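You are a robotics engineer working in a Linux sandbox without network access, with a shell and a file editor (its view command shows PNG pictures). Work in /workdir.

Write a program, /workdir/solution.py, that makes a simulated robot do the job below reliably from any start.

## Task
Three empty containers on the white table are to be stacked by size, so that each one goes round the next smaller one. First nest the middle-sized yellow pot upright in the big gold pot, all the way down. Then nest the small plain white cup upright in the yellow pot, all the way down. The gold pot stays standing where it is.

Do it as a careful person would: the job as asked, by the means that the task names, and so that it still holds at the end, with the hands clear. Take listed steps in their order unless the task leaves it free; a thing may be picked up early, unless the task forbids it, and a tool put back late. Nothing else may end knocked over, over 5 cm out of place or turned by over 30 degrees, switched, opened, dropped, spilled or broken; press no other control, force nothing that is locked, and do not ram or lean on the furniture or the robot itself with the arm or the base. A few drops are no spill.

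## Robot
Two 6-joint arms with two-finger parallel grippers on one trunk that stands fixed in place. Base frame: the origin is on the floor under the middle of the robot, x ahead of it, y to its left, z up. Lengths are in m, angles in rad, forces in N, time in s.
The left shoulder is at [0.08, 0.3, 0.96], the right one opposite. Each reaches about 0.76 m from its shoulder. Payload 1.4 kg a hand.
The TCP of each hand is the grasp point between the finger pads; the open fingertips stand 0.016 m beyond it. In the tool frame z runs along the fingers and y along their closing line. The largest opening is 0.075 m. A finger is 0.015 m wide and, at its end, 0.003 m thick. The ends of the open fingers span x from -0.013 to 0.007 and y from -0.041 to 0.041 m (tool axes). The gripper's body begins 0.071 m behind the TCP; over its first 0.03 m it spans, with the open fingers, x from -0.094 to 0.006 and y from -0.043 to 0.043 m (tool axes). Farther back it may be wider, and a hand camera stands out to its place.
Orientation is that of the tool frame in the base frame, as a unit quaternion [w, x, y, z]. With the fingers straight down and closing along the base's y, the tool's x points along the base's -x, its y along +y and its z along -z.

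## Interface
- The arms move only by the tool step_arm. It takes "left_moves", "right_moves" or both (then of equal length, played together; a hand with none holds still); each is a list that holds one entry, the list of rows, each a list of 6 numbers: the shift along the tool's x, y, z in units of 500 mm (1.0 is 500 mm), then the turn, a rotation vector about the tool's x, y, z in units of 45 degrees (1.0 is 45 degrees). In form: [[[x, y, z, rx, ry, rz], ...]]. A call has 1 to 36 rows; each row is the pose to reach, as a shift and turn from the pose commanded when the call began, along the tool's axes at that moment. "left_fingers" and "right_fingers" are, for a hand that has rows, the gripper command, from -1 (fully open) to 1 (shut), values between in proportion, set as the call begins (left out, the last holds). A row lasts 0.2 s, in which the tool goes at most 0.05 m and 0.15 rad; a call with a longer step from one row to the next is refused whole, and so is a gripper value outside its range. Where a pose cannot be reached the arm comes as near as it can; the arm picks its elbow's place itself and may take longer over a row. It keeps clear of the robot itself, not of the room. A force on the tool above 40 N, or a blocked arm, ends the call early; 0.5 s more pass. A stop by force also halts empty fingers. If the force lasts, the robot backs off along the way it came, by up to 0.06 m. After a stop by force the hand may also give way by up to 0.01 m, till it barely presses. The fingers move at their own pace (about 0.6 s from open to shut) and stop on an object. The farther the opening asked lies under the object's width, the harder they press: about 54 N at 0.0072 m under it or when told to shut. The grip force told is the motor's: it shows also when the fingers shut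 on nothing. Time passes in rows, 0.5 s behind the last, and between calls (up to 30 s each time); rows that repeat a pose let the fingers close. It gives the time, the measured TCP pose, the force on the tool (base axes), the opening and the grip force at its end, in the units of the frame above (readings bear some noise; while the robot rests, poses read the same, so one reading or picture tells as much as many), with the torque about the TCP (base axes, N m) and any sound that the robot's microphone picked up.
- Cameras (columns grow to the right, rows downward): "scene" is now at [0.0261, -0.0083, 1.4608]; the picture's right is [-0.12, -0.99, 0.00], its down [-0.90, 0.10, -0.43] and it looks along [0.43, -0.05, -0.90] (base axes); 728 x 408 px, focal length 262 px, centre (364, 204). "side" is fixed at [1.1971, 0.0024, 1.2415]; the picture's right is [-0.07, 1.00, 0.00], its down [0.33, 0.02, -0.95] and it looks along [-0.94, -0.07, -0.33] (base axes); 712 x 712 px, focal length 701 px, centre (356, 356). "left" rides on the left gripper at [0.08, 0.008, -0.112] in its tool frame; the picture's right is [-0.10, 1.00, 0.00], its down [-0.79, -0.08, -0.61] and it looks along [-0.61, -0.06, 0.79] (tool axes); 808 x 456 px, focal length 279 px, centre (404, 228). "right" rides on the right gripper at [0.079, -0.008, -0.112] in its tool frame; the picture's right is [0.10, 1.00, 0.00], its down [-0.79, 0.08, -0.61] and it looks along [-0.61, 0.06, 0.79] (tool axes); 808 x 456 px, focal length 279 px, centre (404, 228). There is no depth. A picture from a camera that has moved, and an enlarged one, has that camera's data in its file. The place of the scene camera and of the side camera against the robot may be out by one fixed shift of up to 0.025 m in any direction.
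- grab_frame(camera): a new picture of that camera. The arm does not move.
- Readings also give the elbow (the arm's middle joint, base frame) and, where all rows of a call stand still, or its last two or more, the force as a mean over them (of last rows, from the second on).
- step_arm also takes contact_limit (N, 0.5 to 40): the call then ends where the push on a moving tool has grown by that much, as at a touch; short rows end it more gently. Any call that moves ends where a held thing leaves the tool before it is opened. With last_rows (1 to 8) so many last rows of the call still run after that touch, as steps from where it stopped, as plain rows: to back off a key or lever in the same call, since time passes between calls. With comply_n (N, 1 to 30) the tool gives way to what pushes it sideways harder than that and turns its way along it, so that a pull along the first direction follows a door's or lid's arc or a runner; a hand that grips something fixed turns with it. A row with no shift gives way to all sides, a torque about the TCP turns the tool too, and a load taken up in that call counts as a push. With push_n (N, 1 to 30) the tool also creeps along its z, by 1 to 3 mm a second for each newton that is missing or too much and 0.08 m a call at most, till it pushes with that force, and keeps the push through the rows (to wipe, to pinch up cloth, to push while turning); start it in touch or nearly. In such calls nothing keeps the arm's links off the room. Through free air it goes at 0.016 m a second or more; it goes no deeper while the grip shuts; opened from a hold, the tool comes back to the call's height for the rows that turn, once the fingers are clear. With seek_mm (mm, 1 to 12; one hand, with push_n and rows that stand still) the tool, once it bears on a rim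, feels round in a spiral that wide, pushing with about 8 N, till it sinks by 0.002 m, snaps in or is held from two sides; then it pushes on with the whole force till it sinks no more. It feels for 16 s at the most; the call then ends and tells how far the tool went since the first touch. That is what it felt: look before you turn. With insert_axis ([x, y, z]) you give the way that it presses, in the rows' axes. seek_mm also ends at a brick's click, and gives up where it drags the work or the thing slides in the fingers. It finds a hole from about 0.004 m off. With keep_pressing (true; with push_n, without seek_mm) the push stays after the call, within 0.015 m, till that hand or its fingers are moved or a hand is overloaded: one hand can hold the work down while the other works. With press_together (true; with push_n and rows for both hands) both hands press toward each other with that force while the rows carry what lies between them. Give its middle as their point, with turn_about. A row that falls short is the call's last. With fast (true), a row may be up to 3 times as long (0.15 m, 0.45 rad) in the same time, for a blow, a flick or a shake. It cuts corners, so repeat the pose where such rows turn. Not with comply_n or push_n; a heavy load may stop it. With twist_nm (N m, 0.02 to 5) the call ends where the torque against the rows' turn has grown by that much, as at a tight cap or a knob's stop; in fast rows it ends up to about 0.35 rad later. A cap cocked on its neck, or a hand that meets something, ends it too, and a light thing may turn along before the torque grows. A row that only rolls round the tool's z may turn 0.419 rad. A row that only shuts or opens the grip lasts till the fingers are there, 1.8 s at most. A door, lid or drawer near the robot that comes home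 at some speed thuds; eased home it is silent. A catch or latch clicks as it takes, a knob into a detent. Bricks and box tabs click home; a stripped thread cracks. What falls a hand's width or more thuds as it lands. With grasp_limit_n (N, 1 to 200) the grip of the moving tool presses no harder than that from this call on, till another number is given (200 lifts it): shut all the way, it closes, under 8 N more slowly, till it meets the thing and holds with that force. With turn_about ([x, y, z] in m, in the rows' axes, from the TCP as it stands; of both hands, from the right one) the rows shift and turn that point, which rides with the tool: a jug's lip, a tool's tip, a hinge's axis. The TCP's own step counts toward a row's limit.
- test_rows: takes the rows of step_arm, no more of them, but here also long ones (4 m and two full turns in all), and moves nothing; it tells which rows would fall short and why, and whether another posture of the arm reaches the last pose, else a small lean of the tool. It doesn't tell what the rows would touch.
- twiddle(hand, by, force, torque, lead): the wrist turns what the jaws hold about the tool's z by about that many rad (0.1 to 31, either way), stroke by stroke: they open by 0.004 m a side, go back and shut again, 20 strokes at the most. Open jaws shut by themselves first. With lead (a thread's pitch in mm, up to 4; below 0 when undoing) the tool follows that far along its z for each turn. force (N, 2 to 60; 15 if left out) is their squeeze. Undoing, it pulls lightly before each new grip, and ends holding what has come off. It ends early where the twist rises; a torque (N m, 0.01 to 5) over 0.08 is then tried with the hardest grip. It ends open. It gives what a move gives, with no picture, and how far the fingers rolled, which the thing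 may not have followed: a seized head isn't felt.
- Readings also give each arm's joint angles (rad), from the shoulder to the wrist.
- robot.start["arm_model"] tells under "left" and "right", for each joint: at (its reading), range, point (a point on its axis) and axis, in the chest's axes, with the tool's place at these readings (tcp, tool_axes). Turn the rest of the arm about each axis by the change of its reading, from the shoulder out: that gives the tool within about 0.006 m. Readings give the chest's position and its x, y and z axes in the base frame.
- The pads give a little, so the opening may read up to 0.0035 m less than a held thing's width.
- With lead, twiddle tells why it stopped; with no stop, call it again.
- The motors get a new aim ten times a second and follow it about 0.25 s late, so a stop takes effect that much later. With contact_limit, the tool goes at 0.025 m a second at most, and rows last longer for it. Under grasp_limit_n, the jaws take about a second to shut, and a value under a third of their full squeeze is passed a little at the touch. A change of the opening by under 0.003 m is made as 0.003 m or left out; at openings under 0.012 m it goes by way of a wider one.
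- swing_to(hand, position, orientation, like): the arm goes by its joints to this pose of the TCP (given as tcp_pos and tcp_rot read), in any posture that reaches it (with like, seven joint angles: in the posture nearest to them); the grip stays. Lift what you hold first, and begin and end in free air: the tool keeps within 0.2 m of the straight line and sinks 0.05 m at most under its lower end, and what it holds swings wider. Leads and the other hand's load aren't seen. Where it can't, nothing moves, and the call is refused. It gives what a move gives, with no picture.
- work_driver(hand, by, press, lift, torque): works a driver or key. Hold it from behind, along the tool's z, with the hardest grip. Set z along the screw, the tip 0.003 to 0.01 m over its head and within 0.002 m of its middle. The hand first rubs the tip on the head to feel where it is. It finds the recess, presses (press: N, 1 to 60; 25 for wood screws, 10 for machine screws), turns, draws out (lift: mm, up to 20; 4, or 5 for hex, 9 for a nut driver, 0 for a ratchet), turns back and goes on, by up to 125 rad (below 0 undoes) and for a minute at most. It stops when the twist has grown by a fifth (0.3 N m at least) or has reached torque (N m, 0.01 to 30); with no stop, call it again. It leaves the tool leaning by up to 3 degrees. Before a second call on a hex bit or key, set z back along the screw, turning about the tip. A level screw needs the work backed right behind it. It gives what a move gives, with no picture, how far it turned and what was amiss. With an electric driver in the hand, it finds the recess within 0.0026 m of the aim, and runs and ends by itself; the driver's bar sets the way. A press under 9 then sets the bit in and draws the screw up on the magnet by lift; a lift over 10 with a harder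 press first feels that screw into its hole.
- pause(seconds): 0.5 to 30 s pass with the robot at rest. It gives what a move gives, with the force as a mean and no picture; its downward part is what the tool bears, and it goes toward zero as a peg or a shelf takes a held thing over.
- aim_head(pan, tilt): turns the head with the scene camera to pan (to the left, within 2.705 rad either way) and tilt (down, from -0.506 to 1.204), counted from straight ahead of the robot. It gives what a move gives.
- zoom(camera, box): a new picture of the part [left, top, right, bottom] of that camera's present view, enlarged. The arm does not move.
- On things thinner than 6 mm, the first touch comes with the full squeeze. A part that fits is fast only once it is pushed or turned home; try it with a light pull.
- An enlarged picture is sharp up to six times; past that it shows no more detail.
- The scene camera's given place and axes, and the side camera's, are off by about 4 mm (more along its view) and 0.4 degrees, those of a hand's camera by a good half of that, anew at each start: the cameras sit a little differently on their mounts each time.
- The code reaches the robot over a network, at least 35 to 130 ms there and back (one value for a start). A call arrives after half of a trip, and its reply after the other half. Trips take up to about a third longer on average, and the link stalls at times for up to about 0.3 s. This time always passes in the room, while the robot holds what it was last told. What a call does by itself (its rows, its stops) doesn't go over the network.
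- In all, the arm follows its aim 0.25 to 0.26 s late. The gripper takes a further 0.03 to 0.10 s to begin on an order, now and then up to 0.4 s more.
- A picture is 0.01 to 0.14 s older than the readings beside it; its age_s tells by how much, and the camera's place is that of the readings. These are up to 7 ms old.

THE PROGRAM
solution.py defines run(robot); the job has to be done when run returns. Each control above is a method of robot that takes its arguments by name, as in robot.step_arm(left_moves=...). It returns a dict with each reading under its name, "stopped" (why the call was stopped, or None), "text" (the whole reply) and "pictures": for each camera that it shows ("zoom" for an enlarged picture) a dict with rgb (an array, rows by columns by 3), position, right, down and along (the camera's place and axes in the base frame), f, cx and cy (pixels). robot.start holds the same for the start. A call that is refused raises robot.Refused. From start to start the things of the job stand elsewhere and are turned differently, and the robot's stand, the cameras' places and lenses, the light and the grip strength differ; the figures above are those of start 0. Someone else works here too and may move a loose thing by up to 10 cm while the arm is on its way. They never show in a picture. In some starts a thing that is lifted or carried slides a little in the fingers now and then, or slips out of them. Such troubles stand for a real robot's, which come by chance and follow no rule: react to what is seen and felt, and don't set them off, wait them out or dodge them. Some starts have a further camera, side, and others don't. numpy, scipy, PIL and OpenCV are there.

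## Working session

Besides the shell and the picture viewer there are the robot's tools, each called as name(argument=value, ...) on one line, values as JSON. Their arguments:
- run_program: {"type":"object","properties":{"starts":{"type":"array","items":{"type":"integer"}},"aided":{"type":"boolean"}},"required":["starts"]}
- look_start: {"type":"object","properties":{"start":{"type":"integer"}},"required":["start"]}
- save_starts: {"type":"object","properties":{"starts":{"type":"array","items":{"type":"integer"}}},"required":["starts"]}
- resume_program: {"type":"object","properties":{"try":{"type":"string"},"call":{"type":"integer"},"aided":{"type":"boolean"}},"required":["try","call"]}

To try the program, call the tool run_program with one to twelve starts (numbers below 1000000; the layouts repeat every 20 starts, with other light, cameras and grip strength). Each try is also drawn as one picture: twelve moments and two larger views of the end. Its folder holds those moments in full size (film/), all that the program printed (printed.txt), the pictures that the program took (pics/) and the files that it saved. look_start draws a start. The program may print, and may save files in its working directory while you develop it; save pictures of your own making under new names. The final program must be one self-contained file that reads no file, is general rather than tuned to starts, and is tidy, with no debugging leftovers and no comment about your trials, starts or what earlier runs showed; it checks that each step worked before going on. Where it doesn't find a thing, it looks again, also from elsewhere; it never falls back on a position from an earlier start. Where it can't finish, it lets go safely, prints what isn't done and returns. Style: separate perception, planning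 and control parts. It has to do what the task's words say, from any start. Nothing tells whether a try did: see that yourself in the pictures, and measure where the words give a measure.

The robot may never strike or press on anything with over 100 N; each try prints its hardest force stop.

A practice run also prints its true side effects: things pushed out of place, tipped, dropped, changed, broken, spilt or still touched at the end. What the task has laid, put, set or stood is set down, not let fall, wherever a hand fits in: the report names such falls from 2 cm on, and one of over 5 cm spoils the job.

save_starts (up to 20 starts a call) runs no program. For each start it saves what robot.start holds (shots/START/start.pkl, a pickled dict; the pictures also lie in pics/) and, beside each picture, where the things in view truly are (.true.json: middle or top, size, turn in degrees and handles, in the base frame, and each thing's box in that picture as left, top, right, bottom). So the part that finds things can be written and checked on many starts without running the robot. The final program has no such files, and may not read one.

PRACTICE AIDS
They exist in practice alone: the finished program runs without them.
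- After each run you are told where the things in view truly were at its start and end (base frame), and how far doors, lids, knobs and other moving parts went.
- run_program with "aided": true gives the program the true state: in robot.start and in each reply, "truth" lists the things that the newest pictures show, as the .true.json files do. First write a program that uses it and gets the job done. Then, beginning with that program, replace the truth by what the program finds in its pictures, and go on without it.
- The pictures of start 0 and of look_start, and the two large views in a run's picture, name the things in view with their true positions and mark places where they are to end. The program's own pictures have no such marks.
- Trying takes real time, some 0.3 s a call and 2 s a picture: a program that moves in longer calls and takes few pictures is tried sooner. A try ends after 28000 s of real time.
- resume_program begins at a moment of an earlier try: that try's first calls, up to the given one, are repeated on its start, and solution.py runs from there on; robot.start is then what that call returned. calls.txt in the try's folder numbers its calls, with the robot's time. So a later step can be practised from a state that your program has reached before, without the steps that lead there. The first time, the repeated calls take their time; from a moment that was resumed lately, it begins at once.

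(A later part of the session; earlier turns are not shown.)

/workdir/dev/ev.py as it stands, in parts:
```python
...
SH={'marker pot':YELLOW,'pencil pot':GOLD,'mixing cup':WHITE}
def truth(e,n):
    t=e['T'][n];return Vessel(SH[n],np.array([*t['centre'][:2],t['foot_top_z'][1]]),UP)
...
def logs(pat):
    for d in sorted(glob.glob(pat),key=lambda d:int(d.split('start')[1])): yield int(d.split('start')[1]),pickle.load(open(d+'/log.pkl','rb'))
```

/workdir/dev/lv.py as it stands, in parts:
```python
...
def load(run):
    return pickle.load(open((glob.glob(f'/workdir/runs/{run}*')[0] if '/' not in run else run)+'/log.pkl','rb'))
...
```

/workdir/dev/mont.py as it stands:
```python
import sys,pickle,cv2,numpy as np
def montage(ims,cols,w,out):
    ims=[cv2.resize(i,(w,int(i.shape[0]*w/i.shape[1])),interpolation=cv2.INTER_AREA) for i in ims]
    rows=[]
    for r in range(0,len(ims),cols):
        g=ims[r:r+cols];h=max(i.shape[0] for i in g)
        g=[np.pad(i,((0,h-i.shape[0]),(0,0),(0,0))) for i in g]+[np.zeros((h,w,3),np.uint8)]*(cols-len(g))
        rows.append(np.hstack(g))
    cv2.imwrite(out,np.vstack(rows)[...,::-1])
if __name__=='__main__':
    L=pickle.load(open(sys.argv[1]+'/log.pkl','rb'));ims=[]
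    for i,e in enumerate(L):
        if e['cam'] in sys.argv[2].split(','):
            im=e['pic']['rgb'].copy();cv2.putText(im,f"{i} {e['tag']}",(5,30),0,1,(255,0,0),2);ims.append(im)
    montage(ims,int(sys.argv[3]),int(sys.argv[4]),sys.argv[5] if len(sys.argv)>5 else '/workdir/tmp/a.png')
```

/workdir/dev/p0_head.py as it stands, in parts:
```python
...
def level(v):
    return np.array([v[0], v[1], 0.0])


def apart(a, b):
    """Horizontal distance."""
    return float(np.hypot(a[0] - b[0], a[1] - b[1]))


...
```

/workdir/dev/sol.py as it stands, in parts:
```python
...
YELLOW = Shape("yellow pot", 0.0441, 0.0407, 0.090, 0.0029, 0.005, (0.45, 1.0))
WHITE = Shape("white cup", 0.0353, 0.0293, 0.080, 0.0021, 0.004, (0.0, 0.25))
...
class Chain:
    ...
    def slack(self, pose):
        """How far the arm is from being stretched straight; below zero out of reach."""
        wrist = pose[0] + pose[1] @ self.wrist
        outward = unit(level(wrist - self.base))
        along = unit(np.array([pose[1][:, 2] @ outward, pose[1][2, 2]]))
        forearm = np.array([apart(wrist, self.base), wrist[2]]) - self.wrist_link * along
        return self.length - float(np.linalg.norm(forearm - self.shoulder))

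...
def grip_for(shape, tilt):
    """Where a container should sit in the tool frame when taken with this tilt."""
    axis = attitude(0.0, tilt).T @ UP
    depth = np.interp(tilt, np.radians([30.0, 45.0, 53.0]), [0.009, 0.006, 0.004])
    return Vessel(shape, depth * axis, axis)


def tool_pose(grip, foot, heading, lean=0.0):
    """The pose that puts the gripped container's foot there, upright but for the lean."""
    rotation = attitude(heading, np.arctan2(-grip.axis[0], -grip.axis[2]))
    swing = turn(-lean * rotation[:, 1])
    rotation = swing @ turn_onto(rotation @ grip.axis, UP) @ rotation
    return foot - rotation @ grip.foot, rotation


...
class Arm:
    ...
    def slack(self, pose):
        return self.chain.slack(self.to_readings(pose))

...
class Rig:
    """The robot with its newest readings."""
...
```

```bash
cd /workdir; cat dev/spy.py dev/lv.py dev/t6.py dev/t7.py; ls runs/011_start7 runs/011_start7/film; cat runs/011_start7/printed.txt | head -50
```

```text
"""dev harness: runs sol with logs; the truth is only printed, never used"""
import sys,pickle,inspect,time,traceback,cv2,numpy as np
import sol
from sol import *
np.set_printoptions(precision=1,suppress=True,linewidth=200)
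NAME={'yellow pot':'marker pot','gold pot':'pencil pot','white cup':'mixing cup'}
class Spy:
    def __init__(s,robot):
        s.robot=robot;s.start=robot.start;s.Refused=robot.Refused;s.T={t['name']:t for t in robot.start.get('truth',[])};s.n=0;s.cost={};s.moves=[];s.t=0;s.cam=''
    def __getattr__(s,name):
        f=getattr(s.robot,name)
        def call(**k):
            t=time.time();r=f(**k);s.n+=1;s.cost[name]=s.cost.get(name,0)+np.array([1,time.time()-t])
            if name=='step_arm': s.moves.append((k,{a:b for a,b in r.items() if a not in('pictures','truth','text')}))
            for t in r.get('truth',[]): s.T[t['name']]=t
            if 'time' in r: s.t=r['time']
            if 'camera' in k: s.cam=k['camera']+('z' if name=='zoom' else '')
            x=[l for l in r['text'].split('\n') if any(w in l for w in('sound','hear','short','thud'))]
            if r.get('stopped') or x: print(f'   !! #{s.n}',r.get('stopped'),x)
            return r
        return call
def tstr(T,shape):
    t=T.get(NAME[shape.name])
    return f"true {np.array(t['centre'][:2])*1e3} z{t['foot_top_z'][0]*1e3:.0f} tilt{t['tilt']}" if t else ''
def draw(view,vs,txt):
    im=view.rgb.copy();im[view.clear==0]=im[view.clear==0]*0.6+np.array([0,60,0])
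    for x in vs:
        px,_,w=Outline(x.shape,24).draw(view,x.rim[None],x.axis[None])
        for p,k in zip(px[0],w[0]):
            if k>.3 and abs(p).max()<5000: cv2.circle(im,(int(round(p[0])),int(round(p[1]))),2,(255,0,0),-1)
    cv2.putText(im,txt,(5,im.shape[0]-12),0,.8,(0,255,255),2);return im
def run(robot,hook=None):
    out=sys.stdout;sys.stdout=open('dbg.txt','w',buffering=1);spy=Spy(robot);log=[];t0=time.time()
    def say(*a): print(*a,file=out);print(*a)
    sol.print=lambda *a: say(f'[{spy.t:.0f}s #{spy.n}]',*a)
    loc=sol.locate
    def locate(view,guess,doubt,**k):
        v=loc(view,guess,doubt,**k);who='/'.join(f.function for f in inspect.stack(0)[1:3][::-1]);i=len(log)
        print(f"  [{i}] #{spy.n} {spy.cam} {who} {guess.shape.name} m{v.match:.2f} d{(v.rim-guess.rim)*1e3} a{np.degrees(angle_between(v.axis,guess.axis)):.1f} mid{v.middle[:2]*1e3} z{v.foot[2]*1e3:.0f} lean{np.degrees(v.lean):.1f} | {tstr(spy.T,guess.shape)}")
        log.append(dict(jpg=cv2.imencode('.png',view.rgb)[1],clear=np.packbits(view.clear),eye=view.eye,basis=view.basis,focal=view.focal,centre=view.centre,guess=guess,doubt=doubt,seen=v,T=dict(spy.T),cam=spy.cam,who=who,n=spy.n))
        return v
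    sol.locate=locate
    go=Arm.go
    def go2(s,way,*a,**k):
        try: go(s,way,*a,**k)
        finally:
            p,R=s.pose;print(f"  #{spy.n} t{spy.t} {s.side} {inspect.stack(0)[1].function} at{p*1e3} err{(p-way[-1][0])*1e3} {np.degrees(turn_of(R@way[-1][1].T))} gap{s.gap} F{s.read('wrist_force')} off{s.offset*1e3} tw{np.degrees(turn_of(s.twist))}")
    Arm.go=go2
    pl=sol.plan_leg
    def plan(*a,**k):
        l=pl(*a,**k)
        print('PLAN',l and f"{l.grip.shape.name} {l.arm.side} tilt{np.degrees(np.arctan2(-l.grip.axis[0],-l.grip.axis[2])):.0f} nests{l.nests} foot{l.foot*1e3} c{l.cost:.1f}");return l
    sol.plan_leg=plan
    job=Job(spy)
    if hook: hook(job,spy,say)
    try: job.run()
    except Exception: say(traceback.format_exc())
    pickle.dump(log,open('log.pkl','wb'));pickle.dump(({a:b for a,b in robot.start.items() if a!='pictures'},spy.moves),open('moves.pkl','wb'));print(spy.cost)
    say(f'real {time.time()-t0:.0f}s',*[f"| {s.name} {tstr(spy.T,s)}" for s in (GOLD,YELLOW,WHITE)])
"""python lv.py run idx,idx,a-b [cols width]"""
import sys,pickle,glob
from spy import *
from mont import montage
def load(run):
    return pickle.load(open((glob.glob(f'/workdir/runs/{run}*')[0] if '/' not in run else run)+'/log.pkl','rb'))
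def viewof(e):
    rgb=cv2.imdecode(e['jpg'],1);b=e['basis']
    v=View(dict(rgb=rgb,position=e['eye'],right=b[0],down=b[1],along=b[2],f=e['focal'],cx=e['centre'][0]+.5,cy=e['centre'][1]+.5))
    v.clear=np.unpackbits(e['clear'])[:v.clear.size].reshape(v.clear.shape);return v
if __name__=='__main__':
    L=pickle.load(open('/workdir/runs/'+sys.argv[1]+'/log.pkl','rb'));idx=[]
    for p in sys.argv[2].split(','):
        a,*b=p.split('-');idx+=range(int(a),int((b or [a])[0])+1)
    montage([draw(viewof(L[i]),[L[i]['seen']],f"{i} {L[i]['who'].split('/')[-1]} m{L[i]['seen'].match:.2f}") for i in idx if i<len(L)],int(sys.argv[3]) if len(sys.argv)>3 else 3,int(sys.argv[4]) if len(sys.argv)>4 else 520,'/workdir/tmp/a.png')
from ev import *
import sol
class R:
    def __init__(s,st): s.start=st
for s,L in list(logs('../runs/005_start*'))+list(logs('../runs/006_start*')):
    st=pickle.load(open(f'../shots/{s}/start.pkl','rb'));rig=Rig(R(st));e=L[0]
    V={SH[n]:truth(e,n) for n in SH};sc=Scene(V,[v.foot for v in V.values()]);t=time.time();o=[]
    for sh in (YELLOW,WHITE):
        for k in range(3):
            leg=plan_leg(rig.arms,rig.arms,sh,sc,sc.vessels[sh].foot)
            if leg is None: o.append('NONE');break
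            a=leg.arm
            o.append(f"{sh.name[0]}:{a.side[0].upper()} t{np.degrees(np.arctan2(-leg.grip.axis[0],-leg.grip.axis[2])):.0f} h{leg.from_heading-a.chain.bearing(sc.vessels[sh].foot):.2f},{leg.to_heading-a.chain.bearing(leg.foot):.2f} c{leg.cost:.1f} {'N' if leg.nests else np.round(leg.foot[:2]*100)}")
            sc.vessels[sh]=standing(sh,leg.foot)
            if leg.nests: break
    # survey offline
    v=View(e['pic']);t1=time.time();f=[]
    xs, ys = np.meshgrid(np.arange(0.12, 0.9, 0.008), np.arange(-0.7, 0.8, 0.008))
    for n in SH:
        sh=SH[n];rims = np.column_stack([xs.ravel(), ys.ravel(), np.full(xs.size, .76 + sh.height)])
        c=candidates(v,sh,rims,np.tile(UP,(len(rims),1)),4);f.append(n[:3]+' '+','.join(f"{x.match:.2f}{'*' if apart(x.rim,truth(e,n).rim)<.04 else ''}" for x in c))
    print(s,f'{t1-t:.1f}s',' | '.join(o));print('     ',f'{time.time()-t1:.1f}s',f)
from ev import *
class R:
    def __init__(s,st): s.start=st
L=pickle.load(open('../runs/005_start6/log.pkl','rb'));e=L[0]
st=pickle.load(open(f'../shots/6/start.pkl','rb'));rig=Rig(R(st))
V={SH[n]:truth(e,n) for n in SH};print(V)
a=rig.arms[1];f=V[YELLOW].foot
for t in (42,45,48,51,53,55):
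    o=[]
    for off in (-.8,-.6,-.5,-.4,-.3,-.2,0,.6,.8,1):
        p=tool_pose(grip_for(YELLOW,np.radians(t)),f,a.chain.bearing(f)+off)
        o.append(f"{off}:{a.slack(p)*1e3:.0f}/{room(p,[V[GOLD]])*1e3:.0f}{'' if a.reaches(p) else 'x'}")
    print(t,' '.join(o))
runs/011_start7:
calls.txt
dbg.txt
film
film.png
log.pkl
moves.pkl
pics
printed.txt
solution.py

runs/011_start7/film:
00_0s.png
01_15s.png
02_41s.png
03_58s.png
04_85s.png
05_110s.png
06_139s.png
07_176s.png
08_198s.png
09_221s.png
10_273s.png
11_299s.png
[98s #49] Looking again: the white cup does not go all the way down.
[132s #63] Looking again: the white cup does not go all the way down.
[165s #77] Looking again: the white cup does not go all the way down.
[198s #91] Looking again: the white cup does not go all the way down.
[231s #105] Looking again: the white cup does not go all the way down.
[265s #119] Looking again: the white cup does not go all the way down.
[299s #133] Looking again: the white cup does not go all the way down.
[299s #133] Not done
real 793s | gold pot true [557. -18.] z760 tilt0 | yellow pot true [570. -20.] z765 tilt0 | white cup true [572. -23.] z768 tilt6
```

```bash
cd /workdir; cat dev/t13.py dev/t14.py; head -c 6000 runs/011_start7/dbg.txt; nproc; free -g
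```

```text
from lv import *
import re
for d in sorted(glob.glob('../runs/01[01]_start*')):
    L=pickle.load(open(d+'/log.pkl','rb'));st,M=pickle.load(open(d+'/moves.pkl','rb'));k=0
    for i,e in enumerate(L):
        if not e['who'].endswith('check_load') or e['guess'].shape!=WHITE: continue
        k+=1
        if k>4: break
        v=viewof(e);t=time.time();f=locate(v,e['guess'],Doubt(.008,.01,.15));t=time.time()-t
        pic=pickle.load(open('../shots/0/start.pkl','rb'));side=e['cam'];R0=Rotation.from_quat(np.roll(pic[side+'_tcp_rot'],-1)).as_matrix();P=pic['pictures'][side]
        B=np.array([P['right'],P['down'],P['along']])@R0;c=R0.T@(np.array(P['position'])-pic[side+'_tcp_pos'])
        R=v.basis.T@B;p=v.eye-R@c
        def rel(f):
            hd=unit(np.cross(R[:,1],f.axis));Q=np.array([hd,np.cross(f.axis,hd),f.axis]);return f"{Q@(p-f.rim)*1e3} t{np.degrees(angle_between(R[:,2],-f.axis)):.0f} r{np.degrees(R[:,1]@f.axis):.0f}"
        print(d[-11:],i,e['who'][:5],f"m{e['seen'].match:.2f}->{f.match:.2f}",'guess',rel(e['guess']) if 'fetch' in e['who'] else '','seen',rel(f),f"lean{np.degrees(f.lean):.0f}",e['T']['mixing cup']['tilt'])
from lv import *
ims=[]
for d in sorted(glob.glob('../runs/011_start*')):
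    L=pickle.load(open(d+'/log.pkl','rb'));o=[]
    for i,e in enumerate(L[:60]):
        if not e['who'].endswith('watch') or e['guess'].shape==GOLD or L[i-1]['guess'].shape!=GOLD: continue
        g=L[i-1]['seen'];f=e['seen'];T=e['T'];t=T[NAME[f.shape.name]];tg=T['pencil pot']
        err=(f.middle-g.middle)-(np.array(t['centre'])-tg['centre']);v=viewof(e)
        px,_,w=Outline(f.shape,32).draw(v,f.rim[None],f.axis[None]);vis=(w*v.sample(v.clear,px)).sum()/w.sum()
        o.append(f"{f.shape.name[0]} m{f.match:.2f} v{vis:.1f} {np.round(err*1e3).astype(int)}")
    print(d[-11:],' | '.join(o[:8]))
  #1 t3.6 left park at[ 298.1  400.8 1050.8] err[-1.4 -0.4  0.8] [ 0.3 -0.2  0. ] gap0.0118 F[ 1.  -1.4  1.5] off[0. 0. 0.] tw[0. 0. 0.]
  #2 t7.0 right park at[ 318.5 -325.3 1051.2] err[-0.2  0.7  1.2] [ 0.1 -0.4  0.1] gap0.0115 F[ 2.  -0.4  0.3] off[0. 0. 0.] tw[0. 0. 0.]
  [0] #5 scenez survey/find_standing gold pot m0.90 d[-7.  -2.   0.1] a0.6 mid[544.8 -14.6] z760 lean0.6 | true [557. -18.] z760 tilt0
  [1] #5 scenez survey/contents white cup m0.00 d[ 8.  -5.3  0.6] a0.2 mid[553.1 -19.4] z771 lean0.2 | true [544. 473.] z760 tilt0
  [2] #5 scenez survey/contents yellow pot m0.25 d[ 16.4 -10.5   2.1] a0.0 mid[561.5 -24.5] z767 lean0.0 | true [633. 183.] z760 tilt0
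  [3] #6 scenez survey/find_standing yellow pot m0.97 d[ 3.4 -2.4 -3.1] a0.3 mid[619.3 185.4] z757 lean0.3 | true [633. 183.] z760 tilt0
  [4] #7 scenez survey/find_standing white cup m0.85 d[ 0.5  4.3 -4.4] a0.3 mid[528.4 472.1] z756 lean0.3 | true [544. 473.] z760 tilt0
PLAN yellow pot left tilt33 nestsTrue foot[545.  -14.  765.1] c0.1
  #8 t14.8 left fetch at[571.4 196.8 945. ] err[ 1.   1.2 -1.7] [-0.1  0.4  0.3] gap0.0118 F[-5.6  1.7 -1.7] off[0. 0. 0.] tw[0. 0. 0.]
  [5] #9 left fetch/sight yellow pot m0.97 d[10.1 -0.4  2.9] a2.7 mid[630.3 187.2] z760 lean2.7 | true [633. 183.] z760 tilt0
PLAN yellow pot left tilt33 nestsTrue foot[545.  -14.  765.1] c0.2
  #10 t17.7 left settle at[619.5 184.4 874. ] err[ 0.1 -1.3  0.4] [-0.2 -0.4 -0.3] gap0.0118 F[0.  0.2 0.8] off[-8.3  4.6 -2.4] tw[ 2.2  0.6 -1.4]
  [6] #11 left fetch/sight yellow pot m0.97 d[1.2 2.4 1. ] a0.6 mid[620.1 188.2] z758 lean0.6 | true [633. 183.] z760 tilt0
  #12 t20.3 left settle at[619.  186.  838.9] err[-0.4  0.4  0.4] [ 0.1  0.1 -0.1] gap0.0118 F[-0.8 -0.3  1.7] off[-9.7  2.2 -3.4] tw[ 2.3  0.  -1.5]
  [7] #13 left fetch/sight yellow pot m0.96 d[ 1.1  2.7 -0.3] a0.5 mid[620.9 188.2] z757 lean0.5 | true [633. 183.] z760 tilt0
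  #15 t29.3 left fetch at[613.6 187.1 866.5] err[ -5.8   1.5 -12. ] [ 0.5  2.3 -0.1] gap0.0633 F[-1.2  0.6 -3.3] off[-10.9  -0.4  -3.1] tw[ 2.3  0.5 -1.5]
  [8] #16 left fetch/check_load yellow pot m0.96 d[-3.5  1.4 -3.1] a0.8 mid[608.1 188.9] z782 lean3.1 | true [622. 186.] z780 tilt3
  #17 t36.0 left deliver at[541.4 -13.5 988.5] err[ 0.1 -1.1 -1.4] [ 0.4 -0.4 -0.2] gap0.0636 F[-8.1  5.8 -5.7] off[-10.9  -0.4  -3.1] tw[ 2.3  0.5 -1.5]
  [9] #18 left deliver/check_load yellow pot m0.88 d[-0.5 -0.2 -0.5] a0.1 mid[541.5 -12.8] z903 lean5.3 | true [553. -15.] z900 tilt5
  [10] #19 scenez deliver/watch gold pot m0.86 d[ 0.  -0.1  0.2] a0.2 mid[545.  -14.3] z760 lean0.2 | true [557. -18.] z760 tilt0
  [11] #19 scenez deliver/watch yellow pot m0.71 d[-1.1  2.2  1.8] a0.2 mid[540.5 -10.6] z905 lean5.4 | true [553. -15.] z900 tilt5
  #20 t38.8 left deliver at[542.9 -10.2 971.3] err[ 0.1  2.7 -1.2] [0.1 0.2 0.3] gap0.0638 F[ 0.8 -0.9  0. ] off[-12.1   1.8  -1.3] tw[ 2.2  0.4 -1.4]
  [12] #21 scenez deliver/watch gold pot m0.87 d[ 0.1 -0.2  0.1] a0.4 mid[544.9 -14.6] z760 lean0.4 | true [557. -18.] z760 tilt0
  [13] #21 scenez deliver/watch yellow pot m0.94 d[-1.7 -2.1  0.1] a0.1 mid[540.3 -11.6] z886 lean4.0 | true [553. -16.] z881 tilt3
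  #22 t41.4 left deliver at[547.4 -16.7 949.1] err[ 1.3 -1.7  8.7] [-0.6 -0.8  0.2] gap0.0638 F[ 0.3 -1.2  1.2] off[-13.8  -0.4  -1.3] tw[ 2.3  0.5 -1.5]
  [14] #23 scenez deliver/watch gold pot m0.88 d[ 0.2 -0.3  0.3] a0.4 mid[545.  -14.6] z760 lean0.4 | true [557. -18.] z760 tilt0
  [15] #23 scenez deliver/watch yellow pot m0.89 d[-0.2  0.5  0.6] a0.1 mid[545.7 -14.9] z864 lean2.9 | true [559. -19.] z860 tilt2
  #24 t46.7 left deliver at[551.4 -18.6 853.1] err[ 3.2 -2.2  9.8] [-0.5 -1.1 -0.3] gap0.064 F[ 4.3 -3.7  4.2] off[-14.    0.1  -0.7] tw[ 2.2  0.4 -1.4]
  #26 t51.2 left deliver at[546.7 -13.6 957. ] err[1.7 0.7 6.6] [-0.4 -0.7 -0.3] gap0.0122 F[11.9 -7.5  2.8] off[-14.    0.1  -0.7] tw[ 2.2  0.4 -1.4]
  #27 t56.4 left park at[ 296.9  399.7 1049.9] err[-2.6 -1.6 -0.1] [ 0.2 -0.4  0.2] gap0.0122 F[-0.3 -0.7 -1.3] off[-14.    0.1  -0.7] tw[ 2.2  0.4 -1.4]
  [16] #30 scenez survey/find_standing gold pot m0.90 d[ 1.5 -2.3 -0.1] a0.6 mid[545.  -14.7] z760 lean0.6 | true [557. -18.] z760 tilt0
  [17] #30 scenez survey/contents white cup m0.03 d[-3.1 -5.4 -0.1] a0.1 mid[542.3 -19.7] z770 lean0.1 | true [544. 473.] z760 tilt0
  [18] #30 scenez survey/contents yellow pot m0.92 d[ 4.4 -1.2  1.4] a0.3 mid[549.8 -15.8] z766 lean0.3 | true [563. -19.] z765 tilt0
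  [19] #31 scenez survey/find_standing white cup m0.84 d[ 0.5  4.3 -4.3] a0.3 mid[528.4 472.1] z756 lean0.3 | true [544. 473.] z760 tilt0
PLAN white cup left tilt38 nestsTrue foot[549.7 -16.  771.3] c0.2
  #32 t62.4 left fetch at[482.5 453.5 942.3] err[ 0.9 -1.5 -5.2] [0.  0.5 0. ] gap0.0122 F[-4.3 -1.1 -0.6] off[-14.    0.1  -0.7] tw[ 2.2  0.4 -1.4]
  [20] #33 left fetch/sight white cup m0.94 d[-4.5 -2.2  2.3] a0.9 mid[523.6 470.5] z758 lean0.9 | true [544. 473.] z760 tilt0
PLAN white cup left tilt38 nestsTrue foot[549.7 -16.  771.3] c0.2
  #34 t65.3 left settle at[527.6 472.3 865.4] err[-0.9 -0.   2.1] [-0.2  0.1 -0.3] gap0.0122 F[-0.9  0.5  2. ] off[-10.6   3.5  -3.2] tw[ 2.9  0.1 -1.9]
  [21] #35 left fetch/sight white cup m0.92 d[-0.4  2.6 -0.3] a0.3 mid[528.3 475. ] z755 lean0.3 | true [544. 473.] z760 tilt0
  #36 t68.1 left settle at[527.  473.7 826.7] err[-1.5  1.4 -1.6] [0.2 0.3 0.1] gap0.0122 F[-0.9 -0.6  1.5] off[-10.    0.9  -2.9] tw[ 2.8  0.4 -1.9]
  [22] #37 left fetch/sight white cup m0.82 d[-1.   1.5  0.2] a0.5 mid[527.9 473.9] z756 lean0.5 | true [544. 473.] z760 tilt0
  #39 t77.2 left fetch at[528.2 471.  866.1] err[-0.3 -1.2 -2.2] [-0.3  0.5 -0.2] gap0.0512 F[ 0.7  0.8 -2.6] off[-9.1 -0.7 -3.1] tw[ 2.8  0.9 -1.8]
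  [23] #40 left fetch/check_load white cup m0.63 d[ 1.3 -0.   5.5] a1.8 mid[528.4 471.8] z799 lean2.0 | true [544. 473.] z784 tilt8
  #42 t88.0 left deliver at[548.2 -13.  970.6] err[-0.8  2.4 -1.5] [ 0.7 -0.5  0.2] gap0.0516 F[-6.9  5.1 -2.6] off[-9.1 -0.7 -3.1] tw[ 2.8  0.9 -1.8]
  [24] #43 left deliver/check_load white cup2
               total        used        free      shared  buff/cache   available
Mem:               3           0           3           0           0           3
Swap:              0           0           0
```

```bash
cd /workdir/dev; cat ev.py; python t13.py 2>&1 | grep -v deliv | cut -c1-170
```

```text
import sys,pickle,glob,time
from sol import *
from mont import montage
np.set_printoptions(precision=1,suppress=True,linewidth=170)
SH={'marker pot':YELLOW,'pencil pot':GOLD,'mixing cup':WHITE}
def truth(e,n):
    t=e['T'][n];return Vessel(SH[n],np.array([*t['centre'][:2],t['foot_top_z'][1]]),UP)
def overlay(view,v,txt='',crop=True):
    im=view.rgb.copy();im[view.clear==0]=im[view.clear==0]*0.6+np.array([0,60,0])
    for x in (v if isinstance(v,list) else [v]):
        px,_,w=Outline(x.shape,24).draw(view,x.rim[None],x.axis[None])
        for p,k in zip(px[0],w[0]):
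            if k>.3 and abs(p).max()<5000: cv2.circle(im,(int(round(p[0])),int(round(p[1]))),1,(255,0,0),-1)
    cv2.putText(im,txt,(5,im.shape[0]-12),0,.9,(0,0,255),2);return im
def logs(pat):
    for d in sorted(glob.glob(pat),key=lambda d:int(d.split('start')[1])): yield int(d.split('start')[1]),pickle.load(open(d+'/log.pkl','rb'))
011_start10 23 fetch m0.89->0.89 guess [-1.2  0.  -6.9] t42 r-0 seen [ 3.9 -1.4 -2.2] t42 r-0 lean0 1
011_start11 23 fetch m0.82->0.82 guess [-0.6  0.5 -9.4] t28 r-0 seen [  1.7  -1.6 -12.1] t27 r1 lean1 0
011_start11 33 fetch m0.93->0.93 guess [ 0.7  0.8 -9.6] t28 r0 seen [ 1.3  3.7 -9.9] t28 r0 lean1 0
011_start12 41 fetch m0.92->0.92 guess [-1.1  0.3 -9.1] t28 r-0 seen [ 1.7 -1.3 -7.8] t28 r1 lean1 1
011_start12 53 fetch m0.93->0.94 guess [ 0.9  1.6 -8.9] t28 r-0 seen [ 0.6  0.9 -5.8] t29 r0 lean2 1
011_start14 25 fetch m0.93->0.93 guess [-0.3  0.3 -9.1] t28 r-0 seen [ 3.4 -1.  -7.8] t28 r-0 lean0 0
011_start14 41 fetch m0.95->0.95 guess [-0.4 -0.  -8.7] t33 r-0 seen [ 3.1 -1.2 -5.7] t33 r-0 lean1 1
011_start16 23 fetch m0.88->0.88 guess [-0.1  0.1 -9.1] t28 r-0 seen [ 4.9 -0.3 -8.9] t29 r-0 lean1 1
011_start16 33 fetch m0.78->0.79 guess [ 0.1 -0.5 -9.4] t28 r0 seen [  0.4   0.3 -11.2] t27 r0 lean0 0
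011_start17 23 fetch m0.57->0.97 guess [-0.1  0.2 -7.3] t38 r-0 seen [-2.1  1.5  2.9] t26 r-0 lean11 12
011_start19 41 fetch m0.66->0.88 guess [-0.7 -0.1 -7.3] t42 r-0 seen [ 0.3  1.2 -3.6] t32 r-0 lean9 10
/011_start4 23 fetch m0.95->0.95 guess [ 0.1 -0.6 -8.9] t12 r0 seen [-2.5  1.  -8.6] t13 r-1 lean1 1
/011_start5 23 fetch m0.74->0.74 guess [-0.9  0.  -9.3] t28 r-0 seen [-0.8  0.8 -9.3] t28 r-0 lean0 1
/011_start5 33 fetch m0.94->0.93 guess [  0.2   0.1 -10.2] t28 r0 seen [ 2.3  0.8 -6.8] t27 r0 lean0 1
/011_start7 23 fetch m0.63->0.90 guess [-0.2  0.2 -7.5] t38 r-0 seen [ 4.  -1.  -0.7] t29 r-1 lean8 8
/011_start8 23 fetch m0.72->0.89 guess [-0.5 -0.7 -6. ] t45 r-0 seen [ 3.2  2.3 -0.5] t38 r1 lean6 6
/011_start9 41 fetch m0.84->0.82 guess [-1.2 -0.2 -9.6] t28 r-0 seen [  1.9  -2.8 -11.4] t26 r0 lean1 1
/011_start9 51 fetch m0.97->0.97 guess [ 0.   2.1 -7.4] t42 r0 seen [ 2.8  4.7 -3.2] t41 r-2 lean2 2
```

```bash
cd /workdir/dev; cat > t15.py <<'E'
from ev import *
import glob,re
class R:
    def __init__(s,st): s.start=st
rig=Rig(R(pickle.load(open('../shots/0/start.pkl','rb'))));a=rig.arms[0]
print(a.chain.base)
for sh,z in((WHITE,.77),(YELLOW,.765)):
  o=[]
  for t in (20,25,28,33,38,42,45,48,53,60,65):
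    g=grip_for(sh,np.radians(t))
    r=max(r for r in np.arange(.4,.8,.002) if a.slack(tool_pose(g,level(a.chain.base)+[r,0,z],0))>=.008)
    r2=max(r for r in np.arange(.4,.8,.002) if a.slack(tool_pose(g,level(a.chain.base)+[r,0,.905],0))>=.008)
    o.append(f"{t}:{r:.3f}/{r2:.3f}")
  print(sh.name,*o)
for s,L in sorted(list(logs('../runs/005_start*'))+list(logs('../runs/006_start*')),key=lambda x:int(x[0])):
    e=L[0];print(s,*[f"{n[:3]} {np.round(truth(e,n).rim[:2],2)} L{apart(truth(e,n).rim,rig.arms[0].chain.base):.2f} R{apart(truth(e,n).rim,rig.arms[1].chain.base):.2f} |" for n in SH])
E
python t15.py; for s in 010_start3 011_start9 011_start12 011_start14 011_start19; do echo $s; grep -E "white cup|Looking" ../runs/$s/dbg.txt | sed -E 's/m[0-9].*\|//' | awk '!seen[$(NF-3) $(NF-2)]++' | head -4; grep -E "PLAN|Looking" ../runs/$s/dbg.txt; done
```

```text
[0.1 0.3 0.9]
white cup 20:0.554/0.498 25:0.576/0.522 28:0.588/0.536 33:0.610/0.560 38:0.630/0.584 42:0.648/0.602 45:0.658/0.616 48:0.670/0.630 53:0.688/0.652 60:0.712/0.680 65:0.726/0.700
yellow pot 20:0.552/0.492 25:0.574/0.516 28:0.588/0.530 33:0.608/0.554 38:0.630/0.578 42:0.646/0.598 45:0.658/0.612 48:0.670/0.624 53:0.688/0.646 60:0.710/0.676 65:0.726/0.696
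0 mar [0.6 0.1] L0.59 R0.64 | pen [ 0.5 -0.2] L0.72 R0.47 | mix [0.4 0.3] L0.37 R0.66 |
1 mar [0.6 0. ] L0.58 R0.61 | pen [ 0.7 -0.2] L0.77 R0.62 | mix [0.6 0.2] L0.60 R0.75 |
2 mar [0.5 0.2] L0.46 R0.70 | pen [0.6 0.1] L0.61 R0.65 | mix [0.4 0.5] L0.40 R0.85 |
3 mar [0.5 0.1] L0.50 R0.63 | pen [ 0.6 -0.1] L0.68 R0.57 | mix [0.6 0.4] L0.51 R0.85 |
4 mar [0.4 0.5] L0.41 R0.86 | pen [0.5 0.2] L0.41 R0.68 | mix [0.2 0.5] L0.25 R0.81 |
5 mar [0.5 0.1] L0.47 R0.61 | pen [ 0.5 -0.1] L0.65 R0.49 | mix [0.4 0.3] L0.37 R0.73 |
6 mar [ 0.7 -0.1] L0.72 R0.67 | pen [ 0.5 -0.2] L0.65 R0.48 | mix [0.5 0.3] L0.48 R0.75 |
7 mar [0.6 0.2] L0.58 R0.75 | pen [ 0.6 -0. ] L0.59 R0.57 | mix [0.5 0.5] L0.51 R0.91 |
8 mar [0.5 0. ] L0.50 R0.52 | pen [ 0.5 -0.2] L0.66 R0.48 | mix [0.7 0.1] L0.65 R0.74 |
9 mar [0.5 0.2] L0.48 R0.67 | pen [ 0.6 -0.1] L0.67 R0.58 | mix [0.4 0.3] L0.37 R0.72 |
10 mar [0.5 0.1] L0.52 R0.60 | pen [ 0.5 -0.1] L0.62 R0.49 | mix [0.5 0.2] L0.43 R0.66 |
11 mar [0.5 0.1] L0.49 R0.59 | pen [ 0.5 -0.2] L0.66 R0.48 | mix [0.6 0.3] L0.52 R0.81 |
12 mar [0.6 0. ] L0.62 R0.65 | pen [ 0.5 -0.2] L0.66 R0.42 | mix [0.5 0.2] L0.44 R0.70 |
14 mar [0.5 0.1] L0.52 R0.60 | pen [ 0.6 -0.1] L0.66 R0.55 | mix [0.5 0.3] L0.39 R0.75 |
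15 mar [0.5 0.2] L0.43 R0.67 | pen [0.5 0. ] L0.55 R0.58 | mix [0.5 0.5] L0.49 R0.89 |
16 mar [ 0.5 -0.1] L0.55 R0.44 | pen [ 0.5 -0.3] L0.75 R0.48 | mix [0.6 0.1] L0.56 R0.70 |
17 mar [ 0.6 -0. ] L0.64 R0.61 | pen [ 0.4 -0.2] L0.61 R0.36 | mix [0.5 0.3] L0.44 R0.73 |
19 mar [0.6 0.2] L0.59 R0.74 | pen [ 0.6 -0.2] L0.71 R0.52 | mix [0.5 0.2] L0.43 R0.66 |
010_start3
  [1] #5 scenez survey/contents white cup  true [562. 390.] z760 tilt0
PLAN white cup left tilt28 nestsFalse foot[564.2  41.9 752.5] c0.1
  [23] #43 left fetch/sight white cup  true [561. 290.] z760 tilt0
[79s #43] Looking again: the white cup is not where it was.
PLAN yellow pot right tilt45 nestsTrue foot[ 607.1 -112.9  757.8] c0.8
PLAN yellow pot right tilt45 nestsTrue foot[ 607.1 -112.9  757.8] c1.5
PLAN white cup left tilt28 nestsFalse foot[564.2  41.9 752.5] c0.1
PLAN white cup left tilt28 nestsFalse foot[564.2  41.9 752.5] c0.1
[79s #43] Looking again: the white cup is not where it was.
PLAN white cup left tilt28 nestsFalse foot[564.2  41.9 752.6] c0.1
PLAN white cup left tilt28 nestsFalse foot[564.2  41.9 752.6] c0.1
PLAN white cup right tilt45 nestsTrue foot[ 617.1 -110.4  764.8] c0.9
PLAN white cup right tilt45 nestsTrue foot[ 617.1 -110.4  764.8] c0.8
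011_start9
  [1] #5 scenez survey/contents white cup  true [433. 316.] z760 tilt0
PLAN white cup left tilt28 nestsFalse foot[517.9  98.2 762.6] c0.0
  [33] #62 left fetch/sight white cup  true [512. 341.] z760 tilt0
[112s #62] Looking again: the white cup is not where it was.
PLAN yellow pot left tilt28 nestsFalse foot[517.9  98.2 762.7] c0.0
PLAN yellow pot left tilt28 nestsFalse foot[517.9  98.2 762.7] c0.0
PLAN yellow pot right tilt38 nestsTrue foot[588.2 -83.  767.8] c0.3
PLAN yellow pot right tilt42 nestsTrue foot[588.2 -83.  767.8] c0.5
PLAN white cup left tilt28 nestsFalse foot[517.9  98.2 762.6] c0.0
PLAN white cup left tilt28 nestsFalse foot[517.9  98.2 762.6] c0.0
[112s #62] Looking again: the white cup is not where it was.
PLAN white cup left tilt28 nestsFalse foot[517.9  98.2 762.7] c0.0
PLAN white cup left tilt28 nestsFalse foot[517.9  98.2 762.7] c0.0
PLAN white cup right tilt42 nestsTrue foot[596.6 -81.  774.2] c0.5
PLAN white cup right tilt42 nestsTrue foot[596.6 -81.  774.2] c0.5
011_start12
  [1] #5 scenez survey/contents white cup  true [500. 239.] z760 tilt0
PLAN white cup left tilt28 nestsFalse foot[518.   31.  758.7] c0.0
  [32] #57 left fetch/sight white cup  true [506. 315.] z760 tilt0
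[110s #57] Looking again: the white cup is not where it was.
PLAN yellow pot left tilt45 nestsTrue foot[ 463.4 -196.4  764.5] c0.9
PLAN yellow pot left tilt38 nestsFalse foot[475.6  26.1 759.5] c0.4
PLAN yellow pot right tilt28 nestsTrue foot[ 463.6 -196.5  764. ] c0.0
PLAN yellow pot right tilt28 nestsTrue foot[ 463.6 -196.5  764. ] c0.0
PLAN white cup left tilt28 nestsFalse foot[518.   31.  758.7] c0.0
PLAN white cup left tilt28 nestsFalse foot[518.   31.  758.7] c0.0
[110s #57] Looking again: the white cup is not where it was.
PLAN white cup left tilt28 nestsFalse foot[518.   31.  758.5] c0.0
PLAN white cup left tilt28 nestsFalse foot[518.   31.  758.5] c0.0
PLAN white cup right tilt28 nestsTrue foot[ 468.6 -196.8  770.3] c0.0
PLAN white cup right tilt28 nestsTrue foot[ 468.6 -196.8  770.3] c0.0
011_start14
  [1] #5 scenez survey/contents white cup  true [453. 335.] z760 tilt0
PLAN white cup left tilt28 nestsFalse foot[534.2  72.9 753.2] c0.0
  [25] #45 left fetch/check_load white cup  true [446. 334.] z798 tilt0
  [26] #48 left deliver/check_load white cup  true [527.  73.] z794 tilt1
PLAN yellow pot right tilt38 nestsTrue foot[ 581.2 -100.2  758.4] c0.2
PLAN yellow pot right tilt38 nestsTrue foot[ 581.2 -100.2  758.4] c0.2
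PLAN white cup left tilt28 nestsFalse foot[534.2  72.9 753.2] c0.0
PLAN white cup left tilt28 nestsFalse foot[534.2  72.9 753.2] c0.0
PLAN white cup right tilt38 nestsTrue foot[588.4 -99.  763.9] c0.3
PLAN white cup right tilt38 nestsTrue foot[588.4 -99.  763.9] c0.3
[113s #61] Looking again: the white cup is not where it was.
PLAN white cup left tilt33 nestsFalse foot[537.3  59.5 753.2] c0.1
PLAN white cup left tilt33 nestsFalse foot[537.3  59.5 753.2] c0.1
PLAN white cup right tilt33 nestsTrue foot[588.2 -98.9 764.2] c0.3
PLAN white cup right tilt33 nestsTrue foot[588.2 -98.9 764.2] c0.3
011_start19
  [1] #5 scenez survey/contents white cup  true [479. 207.] z760 tilt0
PLAN white cup left tilt28 nestsFalse foot[534.   -0.  759.8] c0.0
  [33] #61 left fetch/sight white cup  true [504. 134.] z760 tilt0
[116s #61] Looking again: the white cup is not where it was.
PLAN yellow pot left tilt33 nestsFalse foot[534.   -0.  759.9] c0.4
PLAN yellow pot left tilt33 nestsFalse foot[534.   -0.  759.9] c0.1
PLAN yellow pot right tilt28 nestsTrue foot[ 577.7 -201.7  764.9] c0.0
PLAN yellow pot right tilt28 nestsTrue foot[ 577.7 -201.7  764.9] c0.0
PLAN white cup left tilt28 nestsFalse foot[534.   -0.  759.8] c0.0
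PLAN white cup left tilt28 nestsFalse foot[534.   -0.  759.8] c0.0
[116s #61] Looking again: the white cup is not where it was.
PLAN white cup right tilt42 nestsTrue foot[ 583.2 -203.6  770.3] c0.5
PLAN white cup right tilt42 nestsTrue foot[ 583.2 -203.6  770.3] c0.5
```

```bash
cd /workdir; python - <<'E'
import json,glob
for d in sorted(glob.glob('shots/*'),key=lambda d:int(d.split('/')[1])):
    names={}
    for f in glob.glob(d+'/pics/*.true.json'):
        j=json.load(open(f))
        for t in (j if isinstance(j,list) else j.get('things',j.get('truth',[]))): names[t['name']]=t.get('centre') or t.get('top')
    print(d,{k:v for k,v in names.items() if k not in('marker pot','pencil pot','mixing cup')})
E
cat dev/mont.py; ls runs/011_start7/pics | head -5; du -sh runs; df -h /workdir | tail -1
```

```text
shots/0 {}
shots/1 {}
shots/2 {'desk mat': [0.73, 0.54, 0.761]}
shots/3 {}
shots/4 {'desk mat': [0.24, 0.933, 0.761]}
shots/5 {}
shots/6 {}
shots/7 {}
shots/8 {}
shots/9 {}
shots/10 {}
shots/11 {}
shots/12 {}
shots/14 {'desk mat': [0.73, 0.54, 0.761]}
shots/15 {}
shots/16 {'chair seat': [0.563, 0.519, 0.552]}
shots/17 {'desk mat': [0.73, 0.39, 0.761]}
shots/19 {}
import sys,pickle,cv2,numpy as np
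def montage(ims,cols,w,out):
    ims=[cv2.resize(i,(w,int(i.shape[0]*w/i.shape[1])),interpolation=cv2.INTER_AREA) for i in ims]
    rows=[]
    for r in range(0,len(ims),cols):
        g=ims[r:r+cols];h=max(i.shape[0] for i in g)
        g=[np.pad(i,((0,h-i.shape[0]),(0,0),(0,0))) for i in g]+[np.zeros((h,w,3),np.uint8)]*(cols-len(g))
        rows.append(np.hstack(g))
    cv2.imwrite(out,np.vstack(rows)[...,::-1])
if __name__=='__main__':
    L=pickle.load(open(sys.argv[1]+'/log.pkl','rb'));ims=[]
    for i,e in enumerate(L):
        if e['cam'] in sys.argv[2].split(','):
            im=e['pic']['rgb'].copy();cv2.putText(im,f"{i} {e['tag']}",(5,30),0,1,(255,0,0),2);ims.append(im)
    montage(ims,int(sys.argv[3]),int(sys.argv[4]),sys.argv[5] if len(sys.argv)>5 else '/workdir/tmp/a.png')
000_left.json
000_left.png
000_right.json
000_right.png
000_scene.json
1.6G	runs
/dev/vda        252G  3.1G   79G   4% /
```

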